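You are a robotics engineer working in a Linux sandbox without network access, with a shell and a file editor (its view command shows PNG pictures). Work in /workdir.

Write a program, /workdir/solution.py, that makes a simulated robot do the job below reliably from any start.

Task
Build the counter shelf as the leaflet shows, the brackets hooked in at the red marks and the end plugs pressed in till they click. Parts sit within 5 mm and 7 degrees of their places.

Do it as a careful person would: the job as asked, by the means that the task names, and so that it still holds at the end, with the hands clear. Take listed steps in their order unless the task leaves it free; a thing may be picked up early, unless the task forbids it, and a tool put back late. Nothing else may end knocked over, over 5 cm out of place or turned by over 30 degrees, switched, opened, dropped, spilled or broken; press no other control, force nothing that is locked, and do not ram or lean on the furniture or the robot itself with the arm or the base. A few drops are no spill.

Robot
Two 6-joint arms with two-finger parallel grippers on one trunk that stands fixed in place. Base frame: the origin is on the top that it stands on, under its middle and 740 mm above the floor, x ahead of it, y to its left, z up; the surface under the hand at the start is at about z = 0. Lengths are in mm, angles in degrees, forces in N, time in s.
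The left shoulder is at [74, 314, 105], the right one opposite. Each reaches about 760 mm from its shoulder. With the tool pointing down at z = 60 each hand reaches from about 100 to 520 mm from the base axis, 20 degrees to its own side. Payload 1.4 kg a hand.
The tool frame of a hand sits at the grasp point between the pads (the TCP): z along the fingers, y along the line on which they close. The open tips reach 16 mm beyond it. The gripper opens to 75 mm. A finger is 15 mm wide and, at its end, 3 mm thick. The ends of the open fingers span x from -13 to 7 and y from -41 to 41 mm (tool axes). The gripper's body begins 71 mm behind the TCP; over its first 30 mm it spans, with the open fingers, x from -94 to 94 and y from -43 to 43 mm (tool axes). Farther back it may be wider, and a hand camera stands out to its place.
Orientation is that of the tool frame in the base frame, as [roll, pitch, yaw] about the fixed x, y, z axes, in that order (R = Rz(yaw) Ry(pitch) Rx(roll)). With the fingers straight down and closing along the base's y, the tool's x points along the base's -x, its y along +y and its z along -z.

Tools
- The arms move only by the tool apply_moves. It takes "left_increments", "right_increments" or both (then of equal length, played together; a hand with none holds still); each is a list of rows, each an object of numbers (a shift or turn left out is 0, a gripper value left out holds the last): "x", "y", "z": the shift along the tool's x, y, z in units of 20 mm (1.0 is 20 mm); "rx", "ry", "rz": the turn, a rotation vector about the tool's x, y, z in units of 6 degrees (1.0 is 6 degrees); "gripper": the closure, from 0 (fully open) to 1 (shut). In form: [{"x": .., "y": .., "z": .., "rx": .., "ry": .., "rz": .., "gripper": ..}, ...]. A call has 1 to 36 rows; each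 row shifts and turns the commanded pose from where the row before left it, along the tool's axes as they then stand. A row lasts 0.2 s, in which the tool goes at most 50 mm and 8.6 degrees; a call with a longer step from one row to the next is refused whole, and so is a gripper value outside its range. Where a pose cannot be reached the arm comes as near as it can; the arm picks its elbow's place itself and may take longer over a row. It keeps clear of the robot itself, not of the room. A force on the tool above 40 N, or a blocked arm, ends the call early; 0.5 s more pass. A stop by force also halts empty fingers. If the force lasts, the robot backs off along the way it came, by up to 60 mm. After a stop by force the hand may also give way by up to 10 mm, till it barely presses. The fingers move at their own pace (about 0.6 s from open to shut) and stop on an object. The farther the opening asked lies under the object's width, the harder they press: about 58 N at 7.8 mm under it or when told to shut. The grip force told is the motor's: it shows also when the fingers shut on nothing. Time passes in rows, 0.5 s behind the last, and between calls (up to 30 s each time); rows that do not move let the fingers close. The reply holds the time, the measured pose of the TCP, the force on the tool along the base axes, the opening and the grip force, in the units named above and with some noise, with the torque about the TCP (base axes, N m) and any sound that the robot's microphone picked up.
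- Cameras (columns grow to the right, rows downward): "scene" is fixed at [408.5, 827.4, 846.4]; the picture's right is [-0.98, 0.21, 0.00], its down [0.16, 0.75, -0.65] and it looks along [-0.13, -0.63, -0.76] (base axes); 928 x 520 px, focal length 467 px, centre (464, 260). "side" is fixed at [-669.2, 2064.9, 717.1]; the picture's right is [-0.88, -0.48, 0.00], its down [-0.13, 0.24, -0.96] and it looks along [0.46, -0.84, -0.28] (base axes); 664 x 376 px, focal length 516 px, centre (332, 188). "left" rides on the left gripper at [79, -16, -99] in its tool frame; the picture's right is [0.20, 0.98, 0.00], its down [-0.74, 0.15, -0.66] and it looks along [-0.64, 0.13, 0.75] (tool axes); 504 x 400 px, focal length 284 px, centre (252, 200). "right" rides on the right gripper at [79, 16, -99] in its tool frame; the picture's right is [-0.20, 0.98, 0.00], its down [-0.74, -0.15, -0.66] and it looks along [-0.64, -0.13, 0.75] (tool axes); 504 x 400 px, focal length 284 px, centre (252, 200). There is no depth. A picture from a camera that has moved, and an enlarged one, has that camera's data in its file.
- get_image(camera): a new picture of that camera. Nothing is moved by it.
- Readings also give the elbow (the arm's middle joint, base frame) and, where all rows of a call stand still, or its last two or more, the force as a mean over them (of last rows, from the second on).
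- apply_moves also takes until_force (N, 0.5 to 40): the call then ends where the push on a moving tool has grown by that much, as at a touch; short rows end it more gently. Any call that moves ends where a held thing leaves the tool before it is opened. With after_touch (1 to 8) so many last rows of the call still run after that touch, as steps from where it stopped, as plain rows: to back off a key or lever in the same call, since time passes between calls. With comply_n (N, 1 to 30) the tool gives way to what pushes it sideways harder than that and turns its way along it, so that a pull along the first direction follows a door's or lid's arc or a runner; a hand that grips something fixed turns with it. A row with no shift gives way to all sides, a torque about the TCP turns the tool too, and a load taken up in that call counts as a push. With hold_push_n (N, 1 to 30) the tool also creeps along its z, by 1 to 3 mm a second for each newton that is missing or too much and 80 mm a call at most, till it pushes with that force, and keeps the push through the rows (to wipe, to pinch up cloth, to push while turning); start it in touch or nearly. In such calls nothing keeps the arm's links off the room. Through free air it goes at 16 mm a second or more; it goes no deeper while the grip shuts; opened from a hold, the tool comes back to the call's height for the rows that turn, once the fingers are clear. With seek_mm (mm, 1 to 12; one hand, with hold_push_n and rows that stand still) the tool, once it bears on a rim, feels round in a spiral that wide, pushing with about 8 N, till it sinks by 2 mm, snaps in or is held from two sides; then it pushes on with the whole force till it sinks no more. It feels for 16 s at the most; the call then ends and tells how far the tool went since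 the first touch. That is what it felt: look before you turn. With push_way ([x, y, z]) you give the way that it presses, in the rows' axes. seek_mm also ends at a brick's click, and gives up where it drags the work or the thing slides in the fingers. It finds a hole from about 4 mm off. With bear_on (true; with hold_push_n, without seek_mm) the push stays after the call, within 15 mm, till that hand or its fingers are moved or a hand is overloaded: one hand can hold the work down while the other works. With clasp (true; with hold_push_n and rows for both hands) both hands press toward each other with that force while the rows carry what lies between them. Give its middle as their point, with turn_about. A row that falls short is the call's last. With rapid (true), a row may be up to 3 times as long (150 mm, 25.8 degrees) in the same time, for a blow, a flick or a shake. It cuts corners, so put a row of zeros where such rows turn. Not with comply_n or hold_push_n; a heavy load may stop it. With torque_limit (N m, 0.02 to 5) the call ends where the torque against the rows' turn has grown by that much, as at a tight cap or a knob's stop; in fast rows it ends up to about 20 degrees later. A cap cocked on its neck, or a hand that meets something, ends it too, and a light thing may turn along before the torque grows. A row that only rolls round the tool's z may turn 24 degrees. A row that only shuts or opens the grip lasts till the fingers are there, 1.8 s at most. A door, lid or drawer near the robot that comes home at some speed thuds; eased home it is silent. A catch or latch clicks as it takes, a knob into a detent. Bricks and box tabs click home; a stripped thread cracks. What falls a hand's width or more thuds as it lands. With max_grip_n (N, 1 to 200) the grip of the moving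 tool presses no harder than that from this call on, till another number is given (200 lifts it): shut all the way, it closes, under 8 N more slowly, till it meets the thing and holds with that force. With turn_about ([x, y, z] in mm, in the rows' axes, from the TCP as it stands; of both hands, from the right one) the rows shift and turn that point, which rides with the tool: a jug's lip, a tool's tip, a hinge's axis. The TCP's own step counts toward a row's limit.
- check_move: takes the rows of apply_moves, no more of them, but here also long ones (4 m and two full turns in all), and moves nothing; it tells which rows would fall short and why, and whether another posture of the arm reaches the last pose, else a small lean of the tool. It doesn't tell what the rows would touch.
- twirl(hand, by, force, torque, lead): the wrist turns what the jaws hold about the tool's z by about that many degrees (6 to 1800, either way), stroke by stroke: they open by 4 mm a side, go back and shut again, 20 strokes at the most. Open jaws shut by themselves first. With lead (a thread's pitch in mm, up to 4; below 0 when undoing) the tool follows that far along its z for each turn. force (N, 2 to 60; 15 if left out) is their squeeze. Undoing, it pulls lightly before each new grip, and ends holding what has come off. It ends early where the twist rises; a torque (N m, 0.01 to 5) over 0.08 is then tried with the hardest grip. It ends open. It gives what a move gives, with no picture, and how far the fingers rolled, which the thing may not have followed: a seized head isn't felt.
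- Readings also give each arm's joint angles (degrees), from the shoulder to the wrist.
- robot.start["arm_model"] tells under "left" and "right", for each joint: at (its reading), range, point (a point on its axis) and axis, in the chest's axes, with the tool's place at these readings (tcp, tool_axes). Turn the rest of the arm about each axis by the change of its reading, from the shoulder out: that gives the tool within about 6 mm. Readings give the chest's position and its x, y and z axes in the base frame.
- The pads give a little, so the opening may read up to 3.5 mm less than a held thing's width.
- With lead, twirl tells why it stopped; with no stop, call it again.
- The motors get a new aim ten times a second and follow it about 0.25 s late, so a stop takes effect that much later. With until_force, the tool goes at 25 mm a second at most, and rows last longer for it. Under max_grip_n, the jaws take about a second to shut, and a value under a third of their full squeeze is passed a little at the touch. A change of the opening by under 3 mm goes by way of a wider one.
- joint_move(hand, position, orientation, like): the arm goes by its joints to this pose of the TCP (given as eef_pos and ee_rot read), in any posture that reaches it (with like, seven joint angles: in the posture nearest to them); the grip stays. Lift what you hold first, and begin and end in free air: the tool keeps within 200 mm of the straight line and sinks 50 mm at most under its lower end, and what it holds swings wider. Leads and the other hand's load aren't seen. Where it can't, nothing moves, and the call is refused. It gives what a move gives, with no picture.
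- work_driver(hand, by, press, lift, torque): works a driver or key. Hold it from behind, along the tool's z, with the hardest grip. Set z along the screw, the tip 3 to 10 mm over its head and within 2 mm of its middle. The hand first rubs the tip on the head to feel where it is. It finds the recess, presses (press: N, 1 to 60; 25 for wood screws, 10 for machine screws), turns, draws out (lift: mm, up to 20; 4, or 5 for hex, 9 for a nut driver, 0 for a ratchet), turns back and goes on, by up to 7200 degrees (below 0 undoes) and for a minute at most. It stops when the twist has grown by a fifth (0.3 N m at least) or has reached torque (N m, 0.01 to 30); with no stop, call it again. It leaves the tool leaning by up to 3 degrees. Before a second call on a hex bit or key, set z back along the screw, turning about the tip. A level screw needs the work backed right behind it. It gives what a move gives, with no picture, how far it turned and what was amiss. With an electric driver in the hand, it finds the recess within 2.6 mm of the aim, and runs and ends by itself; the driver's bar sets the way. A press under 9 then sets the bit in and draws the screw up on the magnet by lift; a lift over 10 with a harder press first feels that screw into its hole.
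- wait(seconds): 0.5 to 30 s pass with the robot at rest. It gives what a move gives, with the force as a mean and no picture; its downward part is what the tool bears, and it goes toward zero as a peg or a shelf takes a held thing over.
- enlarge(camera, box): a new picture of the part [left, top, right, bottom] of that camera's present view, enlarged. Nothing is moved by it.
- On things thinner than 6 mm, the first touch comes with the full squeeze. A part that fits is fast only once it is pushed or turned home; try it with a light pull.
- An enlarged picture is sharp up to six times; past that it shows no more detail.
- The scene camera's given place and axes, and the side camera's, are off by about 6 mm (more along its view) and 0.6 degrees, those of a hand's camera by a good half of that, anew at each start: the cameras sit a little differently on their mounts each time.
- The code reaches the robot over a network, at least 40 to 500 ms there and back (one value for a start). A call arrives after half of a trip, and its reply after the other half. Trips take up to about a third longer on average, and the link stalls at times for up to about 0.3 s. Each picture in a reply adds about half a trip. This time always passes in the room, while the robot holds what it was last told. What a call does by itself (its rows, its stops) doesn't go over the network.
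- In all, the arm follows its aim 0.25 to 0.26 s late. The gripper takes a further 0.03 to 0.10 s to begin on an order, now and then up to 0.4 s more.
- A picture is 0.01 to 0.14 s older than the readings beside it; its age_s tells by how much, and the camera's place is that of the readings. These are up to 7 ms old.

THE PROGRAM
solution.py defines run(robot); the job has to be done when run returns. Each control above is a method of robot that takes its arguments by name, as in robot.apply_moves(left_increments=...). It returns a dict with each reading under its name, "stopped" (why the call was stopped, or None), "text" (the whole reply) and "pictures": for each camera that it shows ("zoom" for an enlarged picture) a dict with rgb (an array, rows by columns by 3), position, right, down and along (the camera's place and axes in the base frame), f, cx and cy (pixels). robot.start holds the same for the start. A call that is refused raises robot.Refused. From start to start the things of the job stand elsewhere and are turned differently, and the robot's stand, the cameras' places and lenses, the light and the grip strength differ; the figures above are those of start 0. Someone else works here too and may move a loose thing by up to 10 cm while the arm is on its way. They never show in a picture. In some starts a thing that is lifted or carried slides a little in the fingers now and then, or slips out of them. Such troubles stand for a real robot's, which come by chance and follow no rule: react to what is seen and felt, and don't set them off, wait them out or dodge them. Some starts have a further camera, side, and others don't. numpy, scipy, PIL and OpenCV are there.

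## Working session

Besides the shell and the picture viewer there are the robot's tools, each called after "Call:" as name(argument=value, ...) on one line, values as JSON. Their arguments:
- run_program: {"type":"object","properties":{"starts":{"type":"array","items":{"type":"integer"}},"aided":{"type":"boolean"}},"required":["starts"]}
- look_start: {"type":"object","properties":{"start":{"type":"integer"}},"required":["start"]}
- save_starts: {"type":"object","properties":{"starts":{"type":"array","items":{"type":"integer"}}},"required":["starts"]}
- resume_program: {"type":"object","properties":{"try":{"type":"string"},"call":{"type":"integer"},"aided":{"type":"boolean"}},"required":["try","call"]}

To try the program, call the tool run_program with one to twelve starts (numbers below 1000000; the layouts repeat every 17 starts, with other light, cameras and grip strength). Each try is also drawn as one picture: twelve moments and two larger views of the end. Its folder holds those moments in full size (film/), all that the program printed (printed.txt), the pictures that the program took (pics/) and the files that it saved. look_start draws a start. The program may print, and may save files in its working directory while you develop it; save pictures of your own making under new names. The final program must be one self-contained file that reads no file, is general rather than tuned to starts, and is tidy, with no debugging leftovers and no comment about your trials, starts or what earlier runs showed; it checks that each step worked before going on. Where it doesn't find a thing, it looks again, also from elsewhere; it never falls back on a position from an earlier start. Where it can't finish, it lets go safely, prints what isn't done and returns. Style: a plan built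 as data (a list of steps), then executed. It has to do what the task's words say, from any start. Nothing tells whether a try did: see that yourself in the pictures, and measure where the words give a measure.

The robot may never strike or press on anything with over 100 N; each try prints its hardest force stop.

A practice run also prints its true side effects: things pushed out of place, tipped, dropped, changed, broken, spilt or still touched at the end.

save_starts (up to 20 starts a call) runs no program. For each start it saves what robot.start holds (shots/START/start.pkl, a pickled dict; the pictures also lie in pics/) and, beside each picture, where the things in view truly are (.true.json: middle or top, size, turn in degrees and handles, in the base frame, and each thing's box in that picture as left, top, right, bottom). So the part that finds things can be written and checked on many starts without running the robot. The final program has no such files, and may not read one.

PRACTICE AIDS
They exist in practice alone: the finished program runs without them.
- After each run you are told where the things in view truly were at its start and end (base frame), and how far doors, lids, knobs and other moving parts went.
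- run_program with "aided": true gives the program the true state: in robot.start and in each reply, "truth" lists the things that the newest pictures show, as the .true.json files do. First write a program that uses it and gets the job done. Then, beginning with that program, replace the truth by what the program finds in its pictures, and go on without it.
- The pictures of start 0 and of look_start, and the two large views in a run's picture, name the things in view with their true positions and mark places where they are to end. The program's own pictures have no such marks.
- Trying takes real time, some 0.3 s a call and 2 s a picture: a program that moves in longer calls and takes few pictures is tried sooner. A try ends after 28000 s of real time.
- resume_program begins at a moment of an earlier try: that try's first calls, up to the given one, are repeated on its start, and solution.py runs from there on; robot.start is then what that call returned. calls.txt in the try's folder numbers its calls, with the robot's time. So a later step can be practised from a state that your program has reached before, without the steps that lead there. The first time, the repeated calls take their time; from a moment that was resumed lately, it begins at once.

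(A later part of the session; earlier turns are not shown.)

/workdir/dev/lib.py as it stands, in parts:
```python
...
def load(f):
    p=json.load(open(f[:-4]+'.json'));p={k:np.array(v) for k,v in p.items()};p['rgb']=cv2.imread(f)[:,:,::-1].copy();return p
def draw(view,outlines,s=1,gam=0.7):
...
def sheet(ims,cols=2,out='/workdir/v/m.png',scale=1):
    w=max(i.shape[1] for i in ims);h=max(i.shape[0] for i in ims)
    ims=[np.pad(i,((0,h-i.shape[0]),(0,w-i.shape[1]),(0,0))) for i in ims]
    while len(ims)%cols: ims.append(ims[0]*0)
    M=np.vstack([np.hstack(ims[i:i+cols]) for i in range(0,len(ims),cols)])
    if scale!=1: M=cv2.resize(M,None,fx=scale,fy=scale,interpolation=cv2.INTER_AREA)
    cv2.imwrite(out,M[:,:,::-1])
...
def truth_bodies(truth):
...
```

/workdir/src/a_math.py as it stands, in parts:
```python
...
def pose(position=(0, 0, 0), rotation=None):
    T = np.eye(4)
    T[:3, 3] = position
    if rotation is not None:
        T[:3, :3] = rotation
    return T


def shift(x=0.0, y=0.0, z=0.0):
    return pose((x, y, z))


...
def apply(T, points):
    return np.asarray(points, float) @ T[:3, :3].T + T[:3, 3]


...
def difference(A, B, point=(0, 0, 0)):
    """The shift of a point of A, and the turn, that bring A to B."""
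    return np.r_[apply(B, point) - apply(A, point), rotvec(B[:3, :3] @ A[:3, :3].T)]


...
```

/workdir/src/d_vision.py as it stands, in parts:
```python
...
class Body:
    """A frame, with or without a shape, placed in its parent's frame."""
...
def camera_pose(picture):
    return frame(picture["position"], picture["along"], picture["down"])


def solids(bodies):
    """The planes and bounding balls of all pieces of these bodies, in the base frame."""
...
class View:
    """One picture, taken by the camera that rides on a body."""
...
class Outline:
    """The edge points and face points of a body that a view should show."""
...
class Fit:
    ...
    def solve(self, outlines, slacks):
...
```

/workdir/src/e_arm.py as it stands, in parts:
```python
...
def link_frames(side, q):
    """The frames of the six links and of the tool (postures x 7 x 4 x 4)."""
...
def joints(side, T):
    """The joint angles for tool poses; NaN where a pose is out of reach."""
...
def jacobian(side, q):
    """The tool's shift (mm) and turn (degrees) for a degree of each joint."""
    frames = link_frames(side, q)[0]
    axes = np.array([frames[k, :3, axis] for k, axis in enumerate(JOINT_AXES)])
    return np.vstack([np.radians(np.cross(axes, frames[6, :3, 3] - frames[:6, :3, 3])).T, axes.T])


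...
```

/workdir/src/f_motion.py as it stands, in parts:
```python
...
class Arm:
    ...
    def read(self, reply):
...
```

Call:
run_program(starts=[7,2,14,16])

```text
start 7: the program ran to its end; ended at 370 s after 278 calls; force stops 0; side effects: none; picture: runs/015_start7/film.png
truly, at the start (base frame, mm): shelf plinth middle [296.0, 70.0, 35.0], turned -90.0 degrees; slotted upright middle [381.0, 330.0, 28.0], turned -90.0 degrees; hook bracket middle [313.0, 383.0, 35.0], turned -90.0 degrees; hook bracket middle [468.0, 383.0, 35.0], turned -90.0 degrees; shelf board middle [381.0, 490.0, 56.0], turned -180.0 degrees; front rail middle [401.0, 433.0, 24.0], turned 0.0 degrees; slotted upright middle [379.0, -201.0, 28.0], turned -90.0 degrees; hook bracket middle [353.0, -127.0, 7.0], turned -30.0 degrees; hook bracket middle [466.0, -254.0, 35.0], turned -90.0 degrees; shelf board middle [379.0, -361.0, 56.0], turned 0.0 degrees; front rail middle [399.0, -304.0, 24.0], turned 0.0 degrees; end plug middle [147.0, 396.0, 12.0], turned 160.0 degrees; end plug middle [244.0, -308.0, 20.0], turned -90.0 degrees; shelf parts tray middle [379.0, -279.0, 21.0], turned -90.0 degrees; shelf parts tray middle [381.0, 408.0, 21.0], turned -90.0 degrees; counter shelf leaflet middle [512.0, 70.0, 133.0], turned -90.0 degrees
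truly, at the end (base frame, mm): shelf plinth middle [296.0, 70.0, 35.0], turned -90.0 degrees; slotted upright middle [381.0, 330.0, 28.0], turned -90.0 degrees; hook bracket middle [313.0, 383.0, 35.0], turned -90.0 degrees; hook bracket middle [468.0, 383.0, 35.0], turned -90.0 degrees; shelf board middle [381.0, 490.0, 56.0], turned -180.0 degrees; front rail middle [401.0, 433.0, 24.0], turned 0.0 degrees; slotted upright middle [379.0, -201.0, 28.0], turned -90.0 degrees; hook bracket middle [353.0, -127.0, 7.0], turned -30.0 degrees; hook bracket middle [466.0, -254.0, 35.0], turned -90.0 degrees; shelf board middle [379.0, -361.0, 56.0], turned 0.0 degrees; front rail middle [399.0, -304.0, 24.0], turned 0.0 degrees; end plug middle [147.0, 396.0, 12.0], turned 160.0 degrees; end plug middle [244.0, -308.0, 20.0], turned -90.0 degrees; shelf parts tray middle [381.0, 408.0, 21.0], turned -90.0 degrees; shelf parts tray middle [379.0, -279.0, 21.0], turned -90.0 degrees; teal t-shirt middle [161.0, -669.0, 44.0], its own corners (two of the hem, then the upper outer ends) [[173.0, -738.0, 1.0], [169.0, -528.0, 9.0], [222.0, -615.0, 1.0], [212.0, -654.0, 1.0]], the middle of its top edge [234.0, -599.0, 1.0], 14% lying open
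nth [ 10.52   6.27 124.98  35.38  61.    11.75] [-0.47 -1.09 -0.71  1.09 -1.08 -1.07] 0.02
1 upright [  8.13 -18.11 138.22  14.94  20.61  68.6 ] [ 0.39  1.37 -1.25  1.37  1.09 -0.99] 0.02
2 bracket [ 40.21  21.31  86.39  76.16 -32.04 -94.39] [-0.25 -1.07  1.25 -0.94  1.12  1.03] 0.03
3 bracket [ 34.14   8.37 119.54  30.25 -59.61 -93.45] [ 0.25  1.58 -1.05  1.33  1.29  0.92] 0.02
4 plug [  0.84 -43.36 130.29  73.98   6.71  84.67] [ 0.53  0.61 -1.14 -1.11 -1.42 -0.93] 0.05
5 plinth [42.51 40.83 61.64 55.26 49.08 66.87] [ 0.01 -1.73  1.9   0.53 -1.26  1.15] 0.02
6 upright [-4.02 22.93 88.88 64.12 41.63 31.81] [ 0.39 -1.13 -0.7   0.87  1.12  0.98] 0.05
7 bracket [ 32.    11.58 102.07  78.21   3.46  -8.69] [-0.35  1.52 -1.01 -0.97  1.04  0.96] 0.02
8 bracket [  5.18  18.73  74.6   80.89   3.26 -13.  ] [ 0.25 -1.68  1.79 -1.26  0.69  0.9 ] 0.02
9 plug [ 53.41 -26.28 130.95  78.45 -24.68 105.3 ] [-0.56  1.05 -1.14  0.94  1.23 -1.3 ] 0.02
10 plinth [ 18.76  -5.39 138.16   8.28  44.14  60.54] [ 0.47 -0.87 -1.19  1.85 -1.22  0.65] 0.02
11 upright [ 26.48  11.84  98.07  72.68 -15.46  -8.77] [ 0.41 -1.14  1.14 -1.    1.22  0.93] 0.04
12 bracket [ 37.35  -5.16 116.49  57.04 -15.61 -96.24] [-0.44  1.1  -0.82  0.96  0.92  0.75] 0.02
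13 bracket [  7.46  11.39  92.58  64.4  -12.09 -69.26] [ 0.25 -1.13  1.06 -0.89 -0.98 -0.98] 0.02
14 plug [ -6.47 -42.94 135.36  66.73   7.56  98.68] [ 0.7   0.54 -1.12 -1.02 -1.26 -0.5 ] 0.02
15 plinth [ 69.45  43.29  58.9   54.05 -24.35  26.18] [-0.03 -1.09  0.71  1.57  1.02  1.24] 0.02
16 upright [  22.83   -0.71   98.99   67.91  -25.78 -100.16] [ 0.45  1.87 -1.33 -0.72  0.84  1.29] 0.02
17 bracket [24.88 20.94 92.44 82.87 13.86 25.02] [-0.35 -0.99  0.74 -0.75 -1.09 -0.92] 0.02
18 bracket [ -4.4   -7.41 123.51  29.48  27.9   76.13] [ 0.7   1.35 -1.26  1.1  -1.39 -0.57] 0.02
19 bracket [ 11.84 -12.05 125.69  37.97  -3.73  29.2 ] [-0.44  1.06 -1.16 -0.97  1.27  0.81] 0.02
20 plinth [52.56 25.46 76.15 44.12 25.27 84.77] [-0.18 -1.17  0.81 -0.6  -1.07 -0.96] 0.03
21 upright [-21.1   -8.53 121.31  59.09  55.05 106.58] [ 0.63  0.81 -0.74 -1.51 -1.27 -0.17] 0.03
22 bracket [ 27.6   -7.08 114.88  74.11  10.22 -12.56] [-0.27 -0.62  1.1  -1.06  1.04  1.16] 0.03
23 bracket [ 35.78  13.32  96.71  78.17 -27.41  43.51] [-0.22 -1.26  1.22 -1.18  1.01 -0.86] 0.03
24 plinth [ 60.31  -2.12 104.63  66.77 -37.13 -72.38] [-0.31  1.31 -1.03  0.95  1.1   1.03] 0.02
25 upright [ 35.77 -16.85 131.85  61.7   -8.01  80.25] [ 0.52  1.06 -1.16  1.24 -1.15 -0.58] 0.03

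start 2: the program ran to its end; ended at 434 s after 278 calls; force stops 0; side effects: none; picture: runs/015_start2/film.png
truly, at the start (base frame, mm): shelf plinth middle [241.0, 71.0, 35.0], turned -70.0 degrees; slotted upright middle [381.0, 330.0, 28.0], turned -90.0 degrees; hook bracket middle [313.0, 383.0, 35.0], turned -90.0 degrees; hook bracket middle [468.0, 383.0, 35.0], turned -90.0 degrees; shelf board middle [381.0, 490.0, 56.0], turned -180.0 degrees; front rail middle [401.0, 433.0, 24.0], turned 0.0 degrees; slotted upright middle [381.0, -190.0, 28.0], turned -90.0 degrees; hook bracket middle [303.0, -238.0, 33.0], turned 74.0 degrees; hook bracket middle [484.0, -243.0, 21.0], turned 90.0 degrees; shelf board middle [381.0, -350.0, 56.0], turned 0.0 degrees; front rail middle [401.0, -293.0, 24.0], turned 0.0 degrees; end plug middle [297.0, 581.0, 12.0], turned 74.0 degrees; end plug middle [104.0, -189.0, 12.0], turned -43.0 degrees; shelf parts tray middle [381.0, -268.0, 21.0], turned -90.0 degrees; shelf parts tray middle [381.0, 408.0, 21.0], turned -90.0 degrees; counter shelf leaflet middle [511.0, 70.0, 133.0], turned -90.0 degrees
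truly, at the end (base frame, mm): shelf plinth middle [242.0, 71.0, 35.0], turned -70.0 degrees; slotted upright middle [381.0, 330.0, 28.0], turned -90.0 degrees; hook bracket middle [313.0, 383.0, 35.0], turned -90.0 degrees; hook bracket middle [468.0, 383.0, 35.0], turned -90.0 degrees; shelf board middle [381.0, 490.0, 56.0], turned -180.0 degrees; front rail middle [401.0, 433.0, 24.0], turned 0.0 degrees; slotted upright middle [381.0, -190.0, 28.0], turned -90.0 degrees; hook bracket middle [303.0, -238.0, 33.0], turned 74.0 degrees; hook bracket middle [484.0, -243.0, 21.0], turned 90.0 degrees; shelf board middle [381.0, -350.0, 56.0], turned 0.0 degrees; front rail middle [401.0, -293.0, 24.0], turned 0.0 degrees; end plug middle [297.0, 581.0, 12.0], turned 74.0 degrees; shelf parts tray middle [381.0, 408.0, 21.0], turned -90.0 degrees; shelf parts tray middle [381.0, -268.0, 21.0], turned -90.0 degrees; teal t-shirt middle [161.0, -669.0, 44.0], its own corners (two of the hem, then the upper outer ends) [[173.0, -738.0, 1.0], [169.0, -528.0, 9.0], [222.0, -615.0, 1.0], [212.0, -654.0, 1.0]], the middle of its top edge [234.0, -599.0, 1.0], 14% lying open
 1.25  1.37  0.77] 0.04
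0 plinth [ 52.14  16.72 102.08  31.78  43.11  17.2 ] [-0.38 -1.38 -0.74  1.56 -1.05 -0.94] 0.03
1 upright [ 30.88 -32.62 136.33  55.17 -14.44 -65.15] [ 0.31  0.92 -1.06 -1.08  1.33  0.83] 0.02
2 bracket [ 41.07 -15.19 121.47  73.14 -14.48  86.88] [-0.68 -0.39  0.91 -1.06  1.03 -1.33] 0.02
3 bracket [-1.26 19.68 86.22 77.67 20.57 18.29] [ 0.1  -1.15  1.39 -1.2  -1.08  0.66] 0.02
4 board [-34.09   7.53 103.3   69.06  42.74 -14.36] [-0.    0.65 -1.04  0.86 -1.1   0.82] 0.04
5 rail [ 35.62  20.89 100.13  81.79 -52.65 -56.97] [-0.22 -1.02 -0.58 -0.86  1.36  1.1 ] 0.04
6 plinth [ 56.71  21.35  92.9   34.38  20.34 -99.35] [ 0.36 -1.7   1.8   0.76 -1.19 -0.06] 0.04
7 upright [ 52.18   2.79 111.58  77.08 -30.49  24.88] [ 0.54  1.2  -0.72 -1.02  1.05 -0.56] 0.04
8 bracket [ 27.53  12.3  102.48  78.36 -22.34 -94.27] [ 0.26 -1.15  1.28 -1.04 -1.16  0.81] 0.02
9 bracket [19.39 13.2  93.82 71.36 -4.85 36.99] [ 0.24 -0.99  1.07  0.85 -0.84 -0.95] 0.02
10 board [-15.17 -15.32 105.44  72.87  14.65  12.94] [ 0.25  0.05 -0.27 -0.18 -1.12  0.62] 0.02
11 rail [ 52.33  -6.78 132.58  69.92 -65.58 -72.09] [-0.39 -0.69 -0.58  0.67  1.28  0.5 ] 0.04
12 plinth [ 78.57  31.68  81.68  36.12 -26.07  70.93] [-0.37 -1.71  1.69  1.   -0.94 -0.97] 0.06
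13 upright [28.84 19.13 81.11 72.4  -7.01 56.14] [ 0.09  0.58 -0.33 -1.32 -1.05  1.02] 0.04
14 bracket [ 15.21 -13.72 127.21  65.05  -3.81 -82.63] [-0.18  0.93 -0.56  0.82 -0.87  0.42] 0.03
15 bracket [ 3.51 27.59 81.84 72.67 12.48 81.96] [ 0.29 -1.15  1.17 -1.01 -1.11 -1.  ] 0.03
16 board [-33.94 -15.75 118.37  80.07  30.37  52.63] [-0.02  0.93 -0.46 -0.78 -1.24  0.3 ] 0.02
17 rail [-0.86 18.75 83.76 71.97 14.29 42.88] [-0.05 -1.32  1.63  0.63  0.98  0.82] 0.02
18 plinth [ 40.5   -4.   120.64  31.84   9.19 111.32] [-0.65  1.11 -0.59  1.21  1.31 -1.27] 0.03
19 upright [ 13.56  13.4   90.87  61.76  -7.42 -55.83] [ 0.22 -1.38  1.18 -0.71  1.26  0.58] 0.03
20 bracket [ 12.12 -13.24 116.38  74.65   1.2  -60.16] [ 0.42  0.09 -0.19 -0.7  -1.01  0.73] 0.02
21 bracket [-2.9  29.89 68.98 73.24 25.1  32.83] [ 0.28 -1.22  1.24 -1.09 -1.02 -0.77] 0.03
22 board [-62.79 -42.29 137.9   58.83  63.56 106.28] [ 0.37  0.74 -0.86  0.92 -1.25 -0.96] 0.03
23 rail [ 27.9   12.6  101.05  76.63 -41.57 -31.56] [-0.31 -1.35  1.63 -1.51  1.06  0.6 ] 0.04
24 plinth [ 54.49   7.13 135.81 -29.42  39.77  98.57] [-0.47 -1.12 -0.42  1.55 -1.2  -1.06] 0.05
25 upright [ 32.66   2.12 109.73  82.74  -2.81 -69.43] [ 0.26 -0.74  1.16 -1.47  0.95  0.86] 0.1

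start 14: the program ran to its end; ended at 425 s after 282 calls; force stops 0; side effects: none; picture: runs/015_start14/film.png
truly, at the start (base frame, mm): shelf plinth middle [220.0, 30.0, 35.0], turned -74.0 degrees; slotted upright middle [383.0, 293.0, 28.0], turned -90.0 degrees; hook bracket middle [315.0, 346.0, 35.0], turned -90.0 degrees; hook bracket middle [470.0, 346.0, 35.0], turned -90.0 degrees; shelf board middle [382.0, 453.0, 56.0], turned -180.0 degrees; front rail middle [403.0, 396.0, 24.0], turned 0.0 degrees; slotted upright middle [381.0, -240.0, 28.0], turned -90.0 degrees; hook bracket middle [313.0, -293.0, 35.0], turned -90.0 degrees; hook bracket middle [468.0, -279.0, 36.0], turned 84.0 degrees; shelf board middle [381.0, -400.0, 56.0], turned 0.0 degrees; front rail middle [401.0, -343.0, 24.0], turned 0.0 degrees; end plug middle [170.0, 444.0, 12.0], turned -86.0 degrees; shelf parts tray middle [381.0, -318.0, 21.0], turned -90.0 degrees; shelf parts tray middle [383.0, 371.0, 21.0], turned -90.0 degrees; counter shelf leaflet middle [511.0, 20.0, 133.0], turned -90.0 degrees
truly, at the end (base frame, mm): shelf plinth middle [220.0, 30.0, 35.0], turned -74.0 degrees; slotted upright middle [383.0, 293.0, 28.0], turned -90.0 degrees; hook bracket middle [315.0, 346.0, 35.0], turned -90.0 degrees; hook bracket middle [470.0, 346.0, 35.0], turned -90.0 degrees; shelf board middle [382.0, 453.0, 56.0], turned -180.0 degrees; front rail middle [403.0, 396.0, 24.0], turned 0.0 degrees; slotted upright middle [381.0, -240.0, 28.0], turned -90.0 degrees; hook bracket middle [313.0, -293.0, 35.0], turned -90.0 degrees; hook bracket middle [468.0, -279.0, 36.0], turned 84.0 degrees; shelf board middle [381.0, -400.0, 56.0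], turned 0.0 degrees; front rail middle [401.0, -343.0, 24.0], turned 0.0 degrees; end plug middle [170.0, 444.0, 12.0], turned -86.0 degrees; shelf parts tray middle [383.0, 371.0, 21.0], turned -90.0 degrees; shelf parts tray middle [381.0, -318.0, 21.0], turned -90.0 degrees
 19.12  24.7   -5.07] [-0.25 -1.26 -0.7   1.32 -1.27  1.09] 0.02
1 upright [ 31.82 -13.37 117.88  69.49 -28.48 -82.3 ] [ 0.48  1.02 -1.25 -0.72  1.11  1.22] 0.04
2 bracket [  9.51 -26.3  125.62  49.77  -0.32 103.42] [ 0.31  0.61 -0.81  1.13 -0.96 -0.76] 0.03
3 bracket [  19.62   14.29   79.95   77.95  -34.83 -103.64] [-0.55 -1.22  1.57 -1.2   1.06  0.92] 0.02
4 plinth [ 89.32  35.21  87.21  43.77 -55.95 -78.12] [-0.08 -1.47 -0.55  1.41  1.28 -0.67] 0.04
5 upright [ 30.32  16.08 100.8   80.77 -27.28 -37.72] [ 0.25  1.35 -0.75 -1.34 -0.84 -0.97] 0.04
6 bracket [ 10.46 -30.67 122.66  76.58  -9.53 -32.71] [ 0.25  0.05 -0.66  1.   -0.84 -1.03] 0.02
7 bracket [ 20.86  21.25  90.29  78.43 -22.84  -0.7 ] [-0.65 -1.54  1.96 -0.21  1.05 -0.98] 0.02
8 plinth [ 77.6    0.63 146.53 -28.3  -24.91 -85.18] [-0.26 -0.96 -0.72  1.58  0.76  1.15] 0.05
9 upright [-14.18   8.12 104.03  54.43  42.25  79.03] [ 0.23 -1.02  1.37 -1.1  -0.88 -1.15] 0.04
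10 bracket [ 21.   -14.63 125.33  67.18 -23.39 -62.38] [-0.59 -0.24 -0.6  -0.74  1.3   0.86] 0.04
11 bracket [ 11.78  -5.32 123.15  38.53 -19.32 -99.16] [ 0.31 -0.79  1.25  1.29 -0.87  0.75] 0.02
12 plinth [ 69.43  17.83  98.65  75.46 -37.1   31.67] [-0.41 -1.01  1.02 -0.94  1.16 -0.74] 0.02
13 upright [ 3.52 16.29 85.43 82.24 20.12 41.38] [ 0.15  1.12  1.28 -1.06 -1.13 -0.89] 0.04
14 bracket [-41.15 -14.21 124.95  76.21  42.64  75.47] [ 0.22  0.69 -0.81  1.09 -1.04 -0.94] 0.02
15 bracket [ 15.01 -16.19 125.91  36.67  -4.32 112.27] [-0.55  0.6  -0.91  1.72  1.03 -0.84] 0.02
16 plinth [ 65.54   4.59 112.02  55.3  -34.46 104.94] [-0.4  -1.2   0.59 -1.17  1.25 -1.18] 0.05
17 upright [ -7.68   8.57 108.25  63.6   31.72  46.68] [ 0.33 -0.13 -1.08  1.41 -1.    0.62] 0.06
18 bracket [  1.45 -47.95 147.51  53.4   -0.31  80.23] [-1.23 -0.17 -0.84  1.42  1.74 -1.79] 0.02
19 bracket [ 49.18 -10.99 148.78  25.55 -76.79 -97.63] [ 0.04 -1.07  1.45 -1.6   1.25  0.31] 0.07
20 plinth [50.63 38.57 64.1  66.39 45.   96.87] [-0.47 -1.49  0.98 -0.84 -0.93 -0.74] 0.06
21 upright [  6.   -34.09 141.39  41.06  18.11  94.03] [ 0.31  0.34 -0.87  1.14  1.16  0.83] 0.02
22 bracket [  16.7   -35.34  131.4    71.81  -16.97 -102.25] [-0.45 -0.55 -0.01 -0.94  1.43  0.66] 0.07
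23 bracket [ -0.76  -4.15 110.65  49.95   1.68 -22.84] [ 0.21 -0.9   1.26  1.28 -0.88 -0.93] 0.03
24 plinth [ 57.68   7.52 114.8   19.66  29.12  36.94] [-0.3  -1.11 -0.95  1.45 -1.14 -0.88] 0.04
25 upright [  7.9   21.45  84.27  74.4   -4.3  -69.41] [-0.01 -1.25 -0.41 -0.85  1.1   0.66] 0.07

start 16: the program ran to its end; ended at 335 s after 278 calls; force stops 0; side effects: none; picture: runs/015_start16/film.png
truly, at the start (base frame, mm): shelf plinth middle [225.0, -22.0, 35.0], turned -74.0 degrees; slotted upright middle [381.0, 230.0, 28.0], turned -90.0 degrees; hook bracket middle [313.0, 283.0, 35.0], turned -90.0 degrees; hook bracket middle [468.0, 283.0, 35.0], turned -90.0 degrees; shelf board middle [381.0, 389.0, 56.0], turned -180.0 degrees; front rail middle [358.0, 333.0, 24.0], turned 8.0 degrees; slotted upright middle [381.0, -290.0, 28.0], turned -90.0 degrees; hook bracket middle [313.0, -343.0, 35.0], turned -90.0 degrees; hook bracket middle [468.0, -343.0, 35.0], turned -90.0 degrees; shelf board middle [381.0, -450.0, 56.0], turned 0.0 degrees; front rail middle [401.0, -393.0, 24.0], turned 0.0 degrees; end plug middle [174.0, 346.0, 12.0], turned 166.0 degrees; end plug middle [172.0, -402.0, 12.0], turned -169.0 degrees; shelf parts tray middle [381.0, 308.0, 21.0], turned -90.0 degrees; shelf parts tray middle [381.0, -368.0, 21.0], turned -90.0 degrees; counter shelf leaflet middle [511.0, -30.0, 133.0], turned -90.0 degrees
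truly, at the end (base frame, mm): shelf plinth middle [225.0, -22.0, 35.0], turned -74.0 degrees; slotted upright middle [381.0, 230.0, 28.0], turned -90.0 degrees; hook bracket middle [313.0, 283.0, 35.0], turned -90.0 degrees; hook bracket middle [468.0, 283.0, 35.0], turned -90.0 degrees; shelf board middle [381.0, 389.0, 56.0], turned -180.0 degrees; front rail middle [358.0, 333.0, 24.0], turned 8.0 degrees; slotted upright middle [381.0, -290.0, 28.0], turned -90.0 degrees; hook bracket middle [313.0, -343.0, 35.0], turned -90.0 degrees; hook bracket middle [468.0, -343.0, 35.0], turned -90.0 degrees; shelf board middle [381.0, -450.0, 56.0], turned 0.0 degrees; front rail middle [401.0, -393.0, 24.0], turned 0.0 degrees; end plug middle [174.0, 346.0, 12.0], turned 166.0 degrees; end plug middle [172.0, -402.0, 12.0], turned -169.0 degrees; shelf parts tray middle [381.0, 308.0, 21.0], turned -90.0 degrees; shelf parts tray middle [381.0, -368.0, 21.0], turned -90.0 degrees
9.79  41.2   73.41  78.8  -54.82 -38.24] [-0.25 -1.5   0.93 -0.62  1.09  0.7 ] 0.02
1 upright [ 19.26  -7.29 127.39  38.25 -21.37   1.31] [ 0.5   1.42 -1.26  1.19 -0.92 -1.05] 0.05
2 bracket [ 16.49  -5.16 116.94  79.96 -17.11  75.84] [ 0.67 -0.48  0.96 -0.88 -1.08 -0.75] 0.02
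3 bracket [ -4.09  -0.35 104.41  53.24 -11.37 -57.31] [ 0.48 -0.58  1.    1.28 -0.9   0.92] 0.02
4 board [ -3.92  12.32  90.62  70.15 -23.27  -6.39] [ 0.24 -1.05  1.22 -0.96  1.03 -1.13] 0.02
5 rail [-14.52  14.13  92.43  67.85   8.16  46.57] [ 0.47 -1.   -0.95  0.96 -0.99 -0.85] 0.02
6 plug [-61.24 -19.59 119.62  81.98  23.89  86.02] [ 0.39  0.95 -0.79 -1.   -1.   -0.94] 0.02
7 plinth [ 63.34  -3.54 129.62   8.79   8.96  48.48] [-0.63 -1.03 -0.94  1.42  1.02  0.53] 0.04
8 upright [ 25.36 -17.94 139.18  15.77 -19.01  98.06] [ 0.3   0.95 -0.94 -1.01  0.81 -0.7 ] 0.04
9 bracket [-13.13 -46.74 148.12  33.16  14.64 109.9 ] [ 0.06  0.48 -0.88 -1.24 -0.63 -1.08] 0.02
10 bracket [-12.71 -30.31 147.65  15.13  14.1   94.04] [-0.56 -0.22 -1.08  1.5   0.36  0.75] 0.02
11 plug [-50.67 -19.5  123.36  83.25  14.59  69.09] [ 0.54 -0.61  0.94 -0.69  0.76  0.78] 0.04
12 plinth [ 82.63   7.54 122.26  82.3  -56.35  -2.79] [-0.6  -1.06  0.94 -1.16  0.84  0.75] 0.06
13 upright [  1.12   6.29 103.64  53.89  -5.5  -57.58] [ 0.27  1.42  0.96  1.14 -0.94  0.65] 0.02
14 bracket [ -6.54  15.83  97.23  83.23  -4.23 -64.19] [ 0.37 -0.96  0.84 -0.85 -0.7   0.83] 0.04
15 bracket [ 13.86  -5.6  113.87  54.63 -17.34  71.85] [-0.63  1.38 -1.06  1.    0.98 -1.04] 0.02
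16 rail [-19.13  -4.01 111.72  44.99  15.73 105.77] [ 0.13 -0.19  0.97  1.33 -0.73 -1.19] 0.02
17 bracket [  0.13  11.64  93.34  82.45 -16.49 -87.59] [-0.49 -0.92  0.97 -0.58  0.94  0.64] 0.02
18 plinth [ 84.75  29.45  83.11  64.64 -42.54 -70.02] [-0.18 -1.21  1.2   0.98  1.06 -0.68] 0.02
19 upright [ 46.8   -8.01 143.44  37.17 -77.66 -88.9 ] [ 0.39  1.01 -0.71 -2.05  0.96 -1.45] 0.02
20 rail [  0.93 -35.6  133.71  71.57 -25.69 -39.49] [ 0.71  0.79  1.11 -0.12 -1.12  1.22] 0.02
21 plinth [ 18.95  -0.51 102.69  72.76  28.68  67.74] [-0.43 -0.64  0.9   0.87 -1.08 -0.75] 0.04
22 upright [ 48.7  -29.96 136.11  69.4  -25.27 101.33] [-0.41  0.57 -0.72 -1.05  0.77 -0.75] 0.02
23 rail [-22.97  32.06  68.2   77.48  22.98 106.74] [ 0.39 -1.52  0.43 -0.71 -1.02 -0.38] 0.04
24 plinth [ 12.38 -11.88 111.78  61.8   34.48 109.64] [-0.45  1.43 -1.11  0.89 -0.89 -1.1 ] 0.04
25 upright [  6.3   11.84  95.68  82.86   0.09 -13.14] [ 0.6  -1.23  1.45 -1.09  0.8   0.9 ] 0.03
```

```bash
cd /workdir
cat > dev/cal.py <<'E'
exec(open('/workdir/dev/lib.py').read())
def pic(e): return {**e['pic'],'rgb':cv2.imdecode(e['pic']['rgb'],1)}
def analyse(n):
    log=pickle.load(open(f'/workdir/runs/015_start{n}/log.pkl','rb'))
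    B=truth_bodies(json.load(open(f'/workdir/shots/truth{n}.json')))
    out=[];ims=[]
    for e in log:
        if e['cam']=='scene' or e['zoom']: continue
        k=0 if e['cam']=='left' else 1;p=pic(e)
        hand=Body('hand',PALM,e['reading'][k]);cam=Body('cam',None,inv(hand.pose)@camera_pose(p),hand)
        F=[Body('f',FINGERS[s],shift(y=s*e['gap'][k]/2),hand) for s in (-1,1)]
        v=View(p,cam);sc=B+F+[hand];bl=solids(sc)
        vis=[b for b in B if not b.odd and b.name in('upright','bracket','plinth','rail','board','plug') and len(Outline(v,b,bl).point)>20]
        if not vis: continue
        fit=Fit({hand:(5,2.5),**{b:(.3,.15) for b in vis}},{hand:hand.pose[:3,3]});S=[b.local.copy() for b in vis]
        q=fit.add(v,vis,sc,least=.3,tries=12000,count=4)
        out.append(dict(k=k,tag=e['tag'],q=e['motors'][k],cmd=joints(1-2*k,e['cmd'][k]),reading=e['reading'][k],hand=hand.pose,cam=cam.local,sup=q,cov=fit.cov[:6,:6],w=sum(o.weight.sum() for o in fit.outlines)))
        ims.append(draw(v,fit.outlines))
        for b,s in zip(vis,S): b.local=s
    pickle.dump((out,ims),open(f'/tmp/cal{n}.pkl','wb'));return out,ims
if __name__=='__main__':
    for n in sys.argv[1:]:
        t=time.time();out,ims=analyse(int(n));print(n,len(out),time.time()-t,np.array([o['sup'] for o in out]))
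E
export OMP_NUM_THREADS=1 OPENBLAS_NUM_THREADS=1; (python3 dev/cal.py 7 2 & python3 dev/cal.py 14 16; wait)
python3 - <<'E'
exec(open('/workdir/dev/lib.py').read())
out,ims=pickle.load(open('/tmp/cal7.pkl','rb'))
for o in out[:24]:
    s=1-2*o['k'];print(o['tag'][0],'%.2f'%o['sup'],o['q'].round(0),(o['q']-o['cmd']).round(1),difference(np.eye(4),inv(o['reading'])@o['hand']).round(1),(joints(s,o['hand'])-o['q']).round(1))
sheet([i for i,o in zip(ims,out) if o['tag']=='moved'][:12],4)
E
```

```text
7 78 26.31284475326538 [0.67 0.7  0.86 0.82 0.8  0.81 0.85 0.88 0.82 0.82 0.83 0.82 0.81 0.86 0.81 0.78 0.8  0.79 0.83 0.81 0.82 0.78 0.76 0.85 0.75 0.75 0.81 0.66 0.63 0.88 0.75 0.77 0.77
 0.85 0.84 0.85 0.75 0.74 0.8  0.68 0.66 0.72 0.77 0.75 0.79 0.75 0.75 0.82 0.74 0.75 0.74 0.79 0.81 0.75 0.7  0.69 0.83 0.7  0.73 0.76 0.84 0.86 0.75 0.79 0.81 0.76
 0.8  0.79 0.84 0.77 0.8  0.72 0.7  0.68 0.79 0.79 0.77 0.84]
2 78 22.875810861587524 [0.76 0.77 0.72 0.71 0.71 0.68 0.8  0.78 0.75 0.53 0.57 0.71 0.72 0.7  0.73 0.78 0.77 0.82 0.73 0.71 0.53 0.76 0.73 0.79 0.66 0.68 0.81 0.82 0.81 0.72 0.65 0.67 0.59
 0.77 0.77 0.71 0.72 0.72 0.7  0.72 0.74 0.78 0.8  0.79 0.75 0.78 0.81 0.74 0.73 0.76 0.85 0.87 0.88 0.84 0.9  0.9  0.7  0.75 0.72 0.85 0.8  0.79 0.86 0.85 0.85 0.89
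 0.87 0.81 0.81 0.79 0.78 0.87 0.82 0.82 0.85 0.76 0.75 0.88]
14 78 25.549313068389893 [0.75 0.77 0.88 0.82 0.83 0.69 0.92 0.9  0.74 0.54 0.54 0.76 0.8  0.84 0.75 0.87 0.83 0.77 0.62 0.64 0.75 0.78 0.76 0.81 0.86 0.88 0.56 0.64 0.64 0.74 0.73 0.78 0.84
 0.69 0.67 0.51 0.74 0.74 0.71 0.75 0.75 0.72 0.74 0.74 0.79 0.8  0.79 0.76 0.78 0.77 0.89 0.68 0.69 0.73 0.85 0.85 0.82 0.76 0.72 0.7  0.76 0.74 0.76 0.63 0.61 0.78
 0.8  0.82 0.86 0.86 0.86 0.75 0.83 0.81 0.85 0.71 0.71 0.75]
16 78 28.088956832885742 [0.69 0.7  0.79 0.7  0.7  0.76 0.77 0.77 0.73 0.69 0.7  0.8  0.83 0.83 0.74 0.63 0.63 0.73 0.73 0.74 0.8  0.76 0.79 0.67 0.79 0.81 0.8  0.85 0.82 0.82 0.72 0.67 0.72
 0.81 0.78 0.77 0.75 0.79 0.79 0.76 0.76 0.8  0.81 0.83 0.84 0.89 0.9  0.86 0.87 0.86 0.72 0.7  0.71 0.76 0.79 0.77 0.85 0.68 0.67 0.84 0.8  0.74 0.8  0.82 0.82 0.72
 0.82 0.82 0.81 0.82 0.82 0.87 0.72 0.69 0.8  0.91 0.89 0.8 ]
m 0.67 [-49.  -1. 117.  29.  -2.  29.] [ 0.2 -1.  -1.1  1.3  1.  -1.2] [12.7  4.   4.3  0.3  2.9  1.3] [ 1.   1.4 -0.2  1.5  0.7  2.1]
d 0.70 [-49.  -0. 118.  29.  -2.  30.] [-0.1 -0.1 -0.2  1.   0.5 -0.5] [12.   2.   4.2  0.3  2.9  1.6] [ 0.5  1.2 -0.   1.4  1.   2.1]
m 0.86 [ -1.  -5. 108.  77.  10.  29.] [-0.6 -0.9 -1.  -0.7 -0.8 -1.2] [-1.2 -2.1 -0.4  0.3  1.5  1.2] [-1.   1.3 -0.8  1.2  0.4 -0. ]
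m 0.82 [ 17. -20. 117.  77.  10.  52.] [-0.7  0.8 -1.1 -0.4  0.7 -1.2] [-2.6 -4.2  0.9  1.2  0.8  1.2] [-1.4  0.9 -0.1  0.9  0.  -0.5]
d 0.80 [ 18. -20. 118.  78.  10.  53.] [ 0.1  0.4  0.2  0.1  0.5 -0.1] [-1.3 -4.4  0.7  1.2  0.9  0.9] [-1.1  0.8 -0.1  1.1  0.  -0.5]
m 0.81 [ 20.   8. 103.  48. -27. -52.] [-0.6 -1.3  1.5  1.   0.8  1. ] [ 3.5  0.8  2.8 -1.6  1.5 -0.1] [-0.6  1.5 -1.7  2.4  0.   0.4]
m 0.85 [ 22.   5. 100.  50.   3. -52.] [-0.6  1.4  1.2 -0.9 -0.9 -0.9] [ 8.   0.5  2.1 -1.9  1.8  1. ] [-1.   1.6 -1.5  2.6  0.1 -0. ]
d 0.88 [ 23.   5. 100.  51.   4. -51.] [ 0.1  0.9  0.8 -0.2 -0.3 -0.3] [ 6.8  1.1  2.  -2.   1.8  0.9] [-0.7  1.7 -1.7  2.7  0.1  0. ]
m 0.82 [-14.  12. 116.  81.  42. -18.] [ 0.6 -0.8 -0.9 -1.2 -1.  -0.8] [-1.   3.5 -2.7 -0.5  1.6  1.5] [ 0.2  1.8 -1.8  2.2  0.1  0.2]
m 0.82 [-55. -25. 150.  28.  53.  87.] [ 0.3  1.6 -1.2  1.  -0.8 -1.5] [ 1.  -2.7  8.4  1.1  0.8  3.4] [ 2.   1.   1.2 -2.9 -0.2  5. ]
d 0.83 [-55. -26. 151.  28.  53.  88.] [ 0.1  0.5 -0.1  0.6 -0.2 -0.4] [ 0.7 -2.6  8.2  1.1  0.7  3.5] [ 2.   0.9  1.2 -2.8 -0.3  5.1]
m 0.82 [-4. 21. 99. 81. 11. -7.] [-0.4 -1.3  1.4 -1.4  0.9  1. ] [ 0.2  0.5 -3.6 -0.5  1.2  1.3] [-0.4  1.2 -1.7  1.9  0.3  0.7]
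m 0.81 [ -1.   9. 100.  81.  25.  71.] [-0.5  1.5 -0.7  0.8 -1.  -1.3] [-2.3  0.9 -1.5  1.4  0.6  1.6] [-0.5  1.5 -1.5  1.8 -0.   0.4]
d 0.86 [ -0.   9. 101.  80.  25.  72.] [ 0.1  1.   0.1  0.6 -0.4 -0.2] [-0.7  0.9 -0.9  1.5  0.5  1.4] [-0.2  1.5 -1.5  1.8 -0.   0.4]
m 0.81 [  8.  22.  71.  80.  -2. -26.] [-0.4 -1.4  1.6 -1.1  0.8  1. ] [ 2.7 -0.9 -0.4 -1.2  1.8  1.1] [-0.6  1.9 -2.6  2.9  0.4  0.6]
m 0.78 [-11.  14. 120.  80.  62.  49.] [ 0.3  1.4 -0.5  0.8 -1.2 -0.8] [ 1.5  4.5 -0.8  1.   0.6  2.2] [ 0.3  1.6 -1.8  2.2 -0.   0.6]
d 0.80 [-11.  13. 120.  79.  62.  49.] [ 0.   0.9  0.1  0.5 -0.6 -0.3] [ 1.6  4.5 -1.4  1.   0.8  2.3] [ 0.2  1.8 -1.8  2.5  0.1  0.2]
m 0.79 [  9. -37. 134.  70.  -2.  34.] [-0.5  0.3 -0.8  0.8  0.9  0.4] [ 0.4 -3.4  2.8  0.6  1.6  1. ] [-2.   1.2  0.2  0.2  0.8 -0.9]
m 0.83 [-24.   8. 113.  79.  54.  69.] [ 0.4 -1.   1.2 -0.9 -1.  -1.3] [1.9 3.1 1.5 1.2 0.7 2.1] [ 0.5  1.5 -1.2  1.3  0.5  1. ]
d 0.81 [-24.   9. 112.  80.  55.  69.] [-0.1  0.3  0.7  0.1 -0.4 -0.6] [1.9 3.6 1.2 1.2 0.7 2.3] [ 0.5  1.5 -1.3  1.4  0.4  1.2]
m 0.82 [ 25.  10. 100.  78. -22.  35.] [-0.5  0.5  1.4  0.6  1.2  0.6] [-0.9 -3.9  1.4  0.5  1.1  0.5] [-1.   0.6 -0.5  0.8  0.  -0. ]
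m 0.78 [ 20.  -1. 116.  67.  -0. 109.] [ 0.3  1.4 -0.8  0.9 -0.8 -1.2] [-3.6 -0.4  1.8  1.5 -1.3  0.6] [-0.2  1.3 -1.1  1.6 -0.8  0.4]
d 0.76 [ 20.  -2. 117.  67.   0. 109.] [-0.2  0.9 -0.1  0.4 -0.4 -0.4] [-4.5 -0.2  2.7  1.5 -1.6  0.9] [-0.2  1.4 -0.9  1.5 -1.   0.7]
m 0.85 [ 41.  -1.  95.  79.  -1. -88.] [-0.4 -1.1 -0.6 -0.8  0.9  0.6] [ 6.9  4.3  0.1 -2.4  0.9  1. ] [-0.9  1.4 -1.4  2.4 -0.7  0.2]
```

View /workdir/v/m.png

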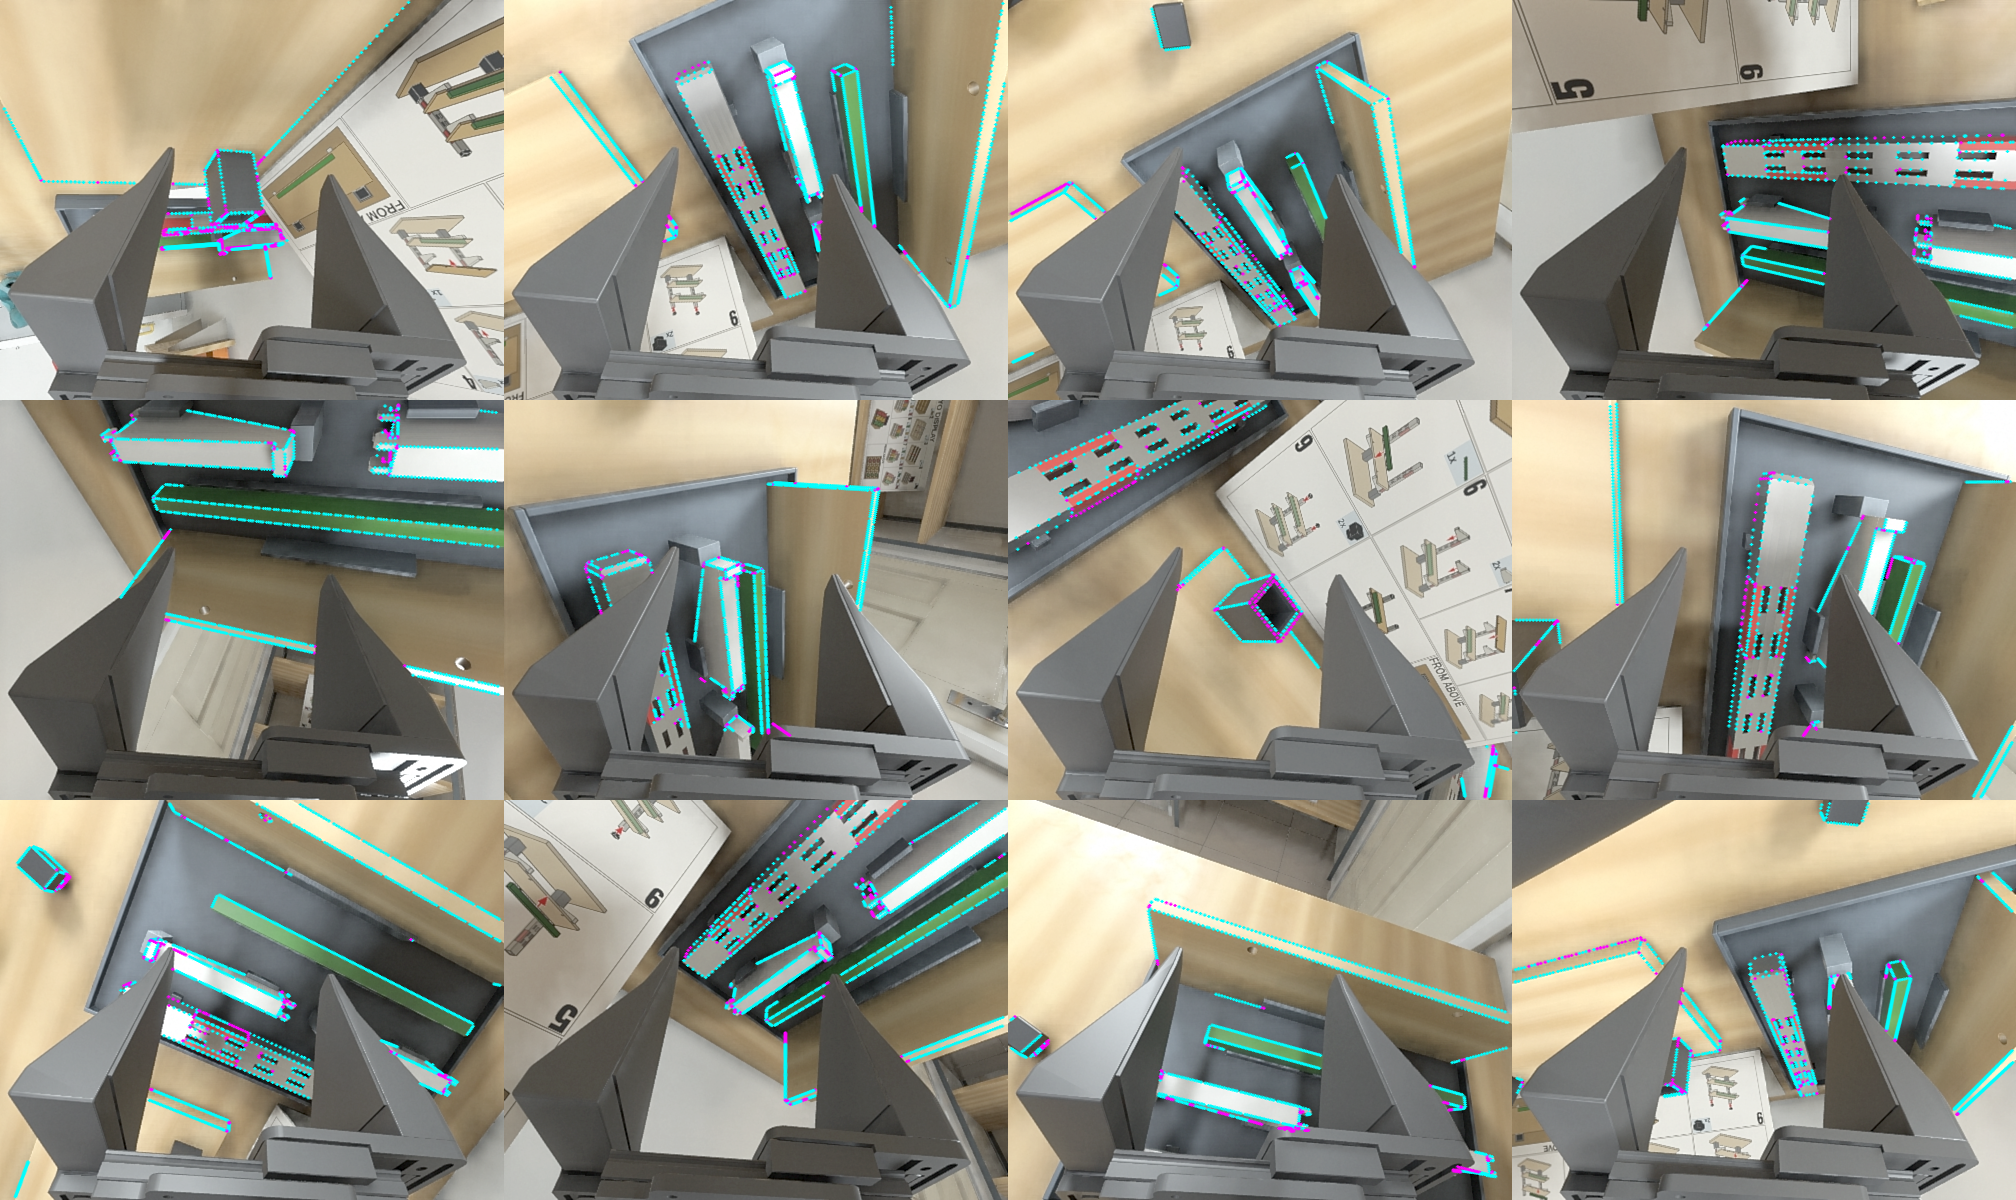

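```bash
cd /workdir && cat > dev/reg.py <<'E'
exec(open('/workdir/dev/lib.py').read())
def gravity(side,q):
    F=link_frames(side,q)[0];ms=[(1,(0,0,132),1.4),(2,(120,0,55),1.0),(3,(45,0,20),.45),(4,(10,0,0),.4),(6,(-35,0,-110),.75)]
    t=np.zeros(6)
    for k,ax in enumerate(JOINT_AXES):
        for l,c,m in ms:
            if l>=k: t[k]+=np.cross(apply(F[l],c)-F[k,:3,3],(0,0,-9.81*m))@F[k,:3,ax]/1000
    return t
def twistcols(T,p):
    R=T[:3,:3];M=np.zeros((6,6));M[:3,:3]=R;M[3:,3:]=R;M[:3,3:]=np.radians(np.cross(R.T,p-T[:3,3])).T;return M
def feats(o,which):
    s=1-2*o['k'];J=jacobian(s,o['q']);T=o['reading'];p=T[:3,3];g=gravity(s,o['q']);F=link_frames(s,o['q'])[0]
    D=dict(off=(J,2),tool=(twistcols(T,p),np.repeat([5,1.5],3)),base=(twistcols(shift(60,300*s,105),p),np.repeat([5,1],3)),flex=(J*g,.5),
      lag=(J*np.clip((o['q']-o['cmd'])/[.4,1,1,1,1,1],-1,1),.5),gsign=(J*np.tanh(g/.1),.5),scale=(J*(o['q']-[0,0,100,50,0,0])/60,1),
      sin=(J*np.sin(np.radians(o['q'])),1),cos=(J*np.cos(np.radians(o['q'])),1),sin2=(J*np.sin(np.radians(2*o['q'])),1),cos2=(J*np.cos(np.radians(2*o['q'])),1),
      links=(np.hstack([twistcols(F[k],p) for k in (1,2,3,4)]),np.tile(np.repeat([2,.5],3),4)))
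    return np.hstack([D[w][0] for w in which]),np.concatenate([np.broadcast_to(D[w][1],D[w][0].shape[1]) for w in which]).astype(float)
sets=[]
for n in (7,2,14,16):
    out=pickle.load(open(f'/tmp/cal{n}.pkl','rb'))[0]
    for k in (0,1): sets.append([o for o in out if o['k']==k and o['sup']>.6])
def fit(which,show=False):
    res=[];X=[]
    for S in sets:
        A=[feats(o,which) for o in S];sp=A[0][1];A=np.array([a[0] for a in A]);y=np.array([difference(o['reading'],o['hand']) for o in S])
        C=[o['cov']+np.diag([.5]*3+[.1]*3)**2 for o in S];w=np.ones(len(S))
        for it in range(5):
            Wm=np.array([np.linalg.inv(c)*k for c,k in zip(C,w)]);H=np.einsum('nia,nij,njb->ab',A,Wm,A)+np.diag(sp**-2);x=np.linalg.solve(H,np.einsum('nia,nij,nj->a',A,Wm,y))
            r=y-A@x;chi=np.array([a@np.linalg.solve(c,a) for a,c in zip(r,C)]);w=1/(1+chi/(3*np.median(chi)))
        res.append(r);X.append(x)
    r=np.vstack(res);print(which,'res',1.48*np.median(abs(r),0))
    if show:
        X=np.array(X);i=0
        for w in which:
            m=feats(sets[0][0],[w])[0].shape[1];print(w,'mean',X[:,i:i+m].mean(0),'sd',X[:,i:i+m].std(0));i+=m
    return X
if __name__=='__main__':
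    print(np.vstack([[difference(o['reading'],o['hand']) for o in S] for S in sets]).std(0))
    for w in (['off'],['off','tool'],['off','tool','base'],['off','tool','flex'],['off','tool','flex','lag'],['off','tool','flex','gsign'],['off','tool','flex','scale'],['off','tool','flex','base'],['off','tool','flex','links'],['off','tool','flex','sin','cos'],['off','tool','flex','sin2','cos2']): fit(w)
    fit(['off','tool','base','flex','lag','gsign','scale','sin','cos'],True)
E
python3 dev/reg.py
```

```text
[5.29 5.9  5.7  1.65 2.39 1.23]
['off'] res [3.41 3.72 3.06 0.5  0.56 0.28]
['off', 'tool'] res [2.23 2.68 2.11 0.45 0.52 0.26]
['off', 'tool', 'base'] res [0.83 1.02 0.83 0.35 0.25 0.25]
['off', 'tool', 'flex'] res [1.77 2.39 1.46 0.46 0.44 0.25]
['off', 'tool', 'flex', 'lag'] res [1.66 2.11 1.4  0.43 0.45 0.21]
['off', 'tool', 'flex', 'gsign'] res [1.65 2.41 1.49 0.46 0.47 0.25]
['off', 'tool', 'flex', 'scale'] res [1.26 1.77 1.35 0.4  0.44 0.31]
['off', 'tool', 'flex', 'base'] res [0.7  0.91 0.75 0.26 0.18 0.23]
['off', 'tool', 'flex', 'links'] res [1.37 2.17 1.29 0.41 0.32 0.25]
['off', 'tool', 'flex', 'sin', 'cos'] res [1.26 1.71 1.33 0.41 0.44 0.31]
['off', 'tool', 'flex', 'sin2', 'cos2'] res [1.37 1.68 1.31 0.42 0.43 0.3 ]
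['off', 'tool', 'base', 'flex', 'lag', 'gsign', 'scale', 'sin', 'cos'] res [0.54 0.62 0.57 0.22 0.15 0.11]
off mean [-0.19  0.19  0.3  -0.24  1.05  0.14] sd [0.32 0.35 0.24 2.7  0.84 0.94]
tool mean [-1.48  0.3   0.56 -0.02 -0.03  0.06] sd [3.74 1.32 2.57 0.24 0.16 0.48]
base mean [ 1.26 -1.53 -0.18 -0.04 -0.97 -0.05] sd [10.24  1.29  2.21  0.21  0.24  0.08]
flex mean [ 0.    0.04  0.04  0.33 -0.04  0.01] sd [0.   0.04 0.07 0.27 0.21 0.02]
lag mean [0.2  0.07 0.03 0.08 0.11 0.11] sd [0.03 0.04 0.01 0.03 0.01 0.04]
gsign mean [0.   0.1  0.02 0.13 0.13 0.07] sd [0.   0.17 0.02 0.07 0.06 0.15]
scale mean [ 0.11  0.05 -0.05  0.08  0.09  0.02] sd [0.33 0.24 0.19 0.16 0.36 0.1 ]
sin mean [-0.15 -0.04 -0.04  0.01 -0.27  0.01] sd [0.36 0.19 0.27 0.22 0.33 0.15]
cos mean [ 0.03  0.01 -0.05 -0.05 -0.07  0.  ] sd [0.2  0.41 0.13 0.24 0.23 0.06]
```

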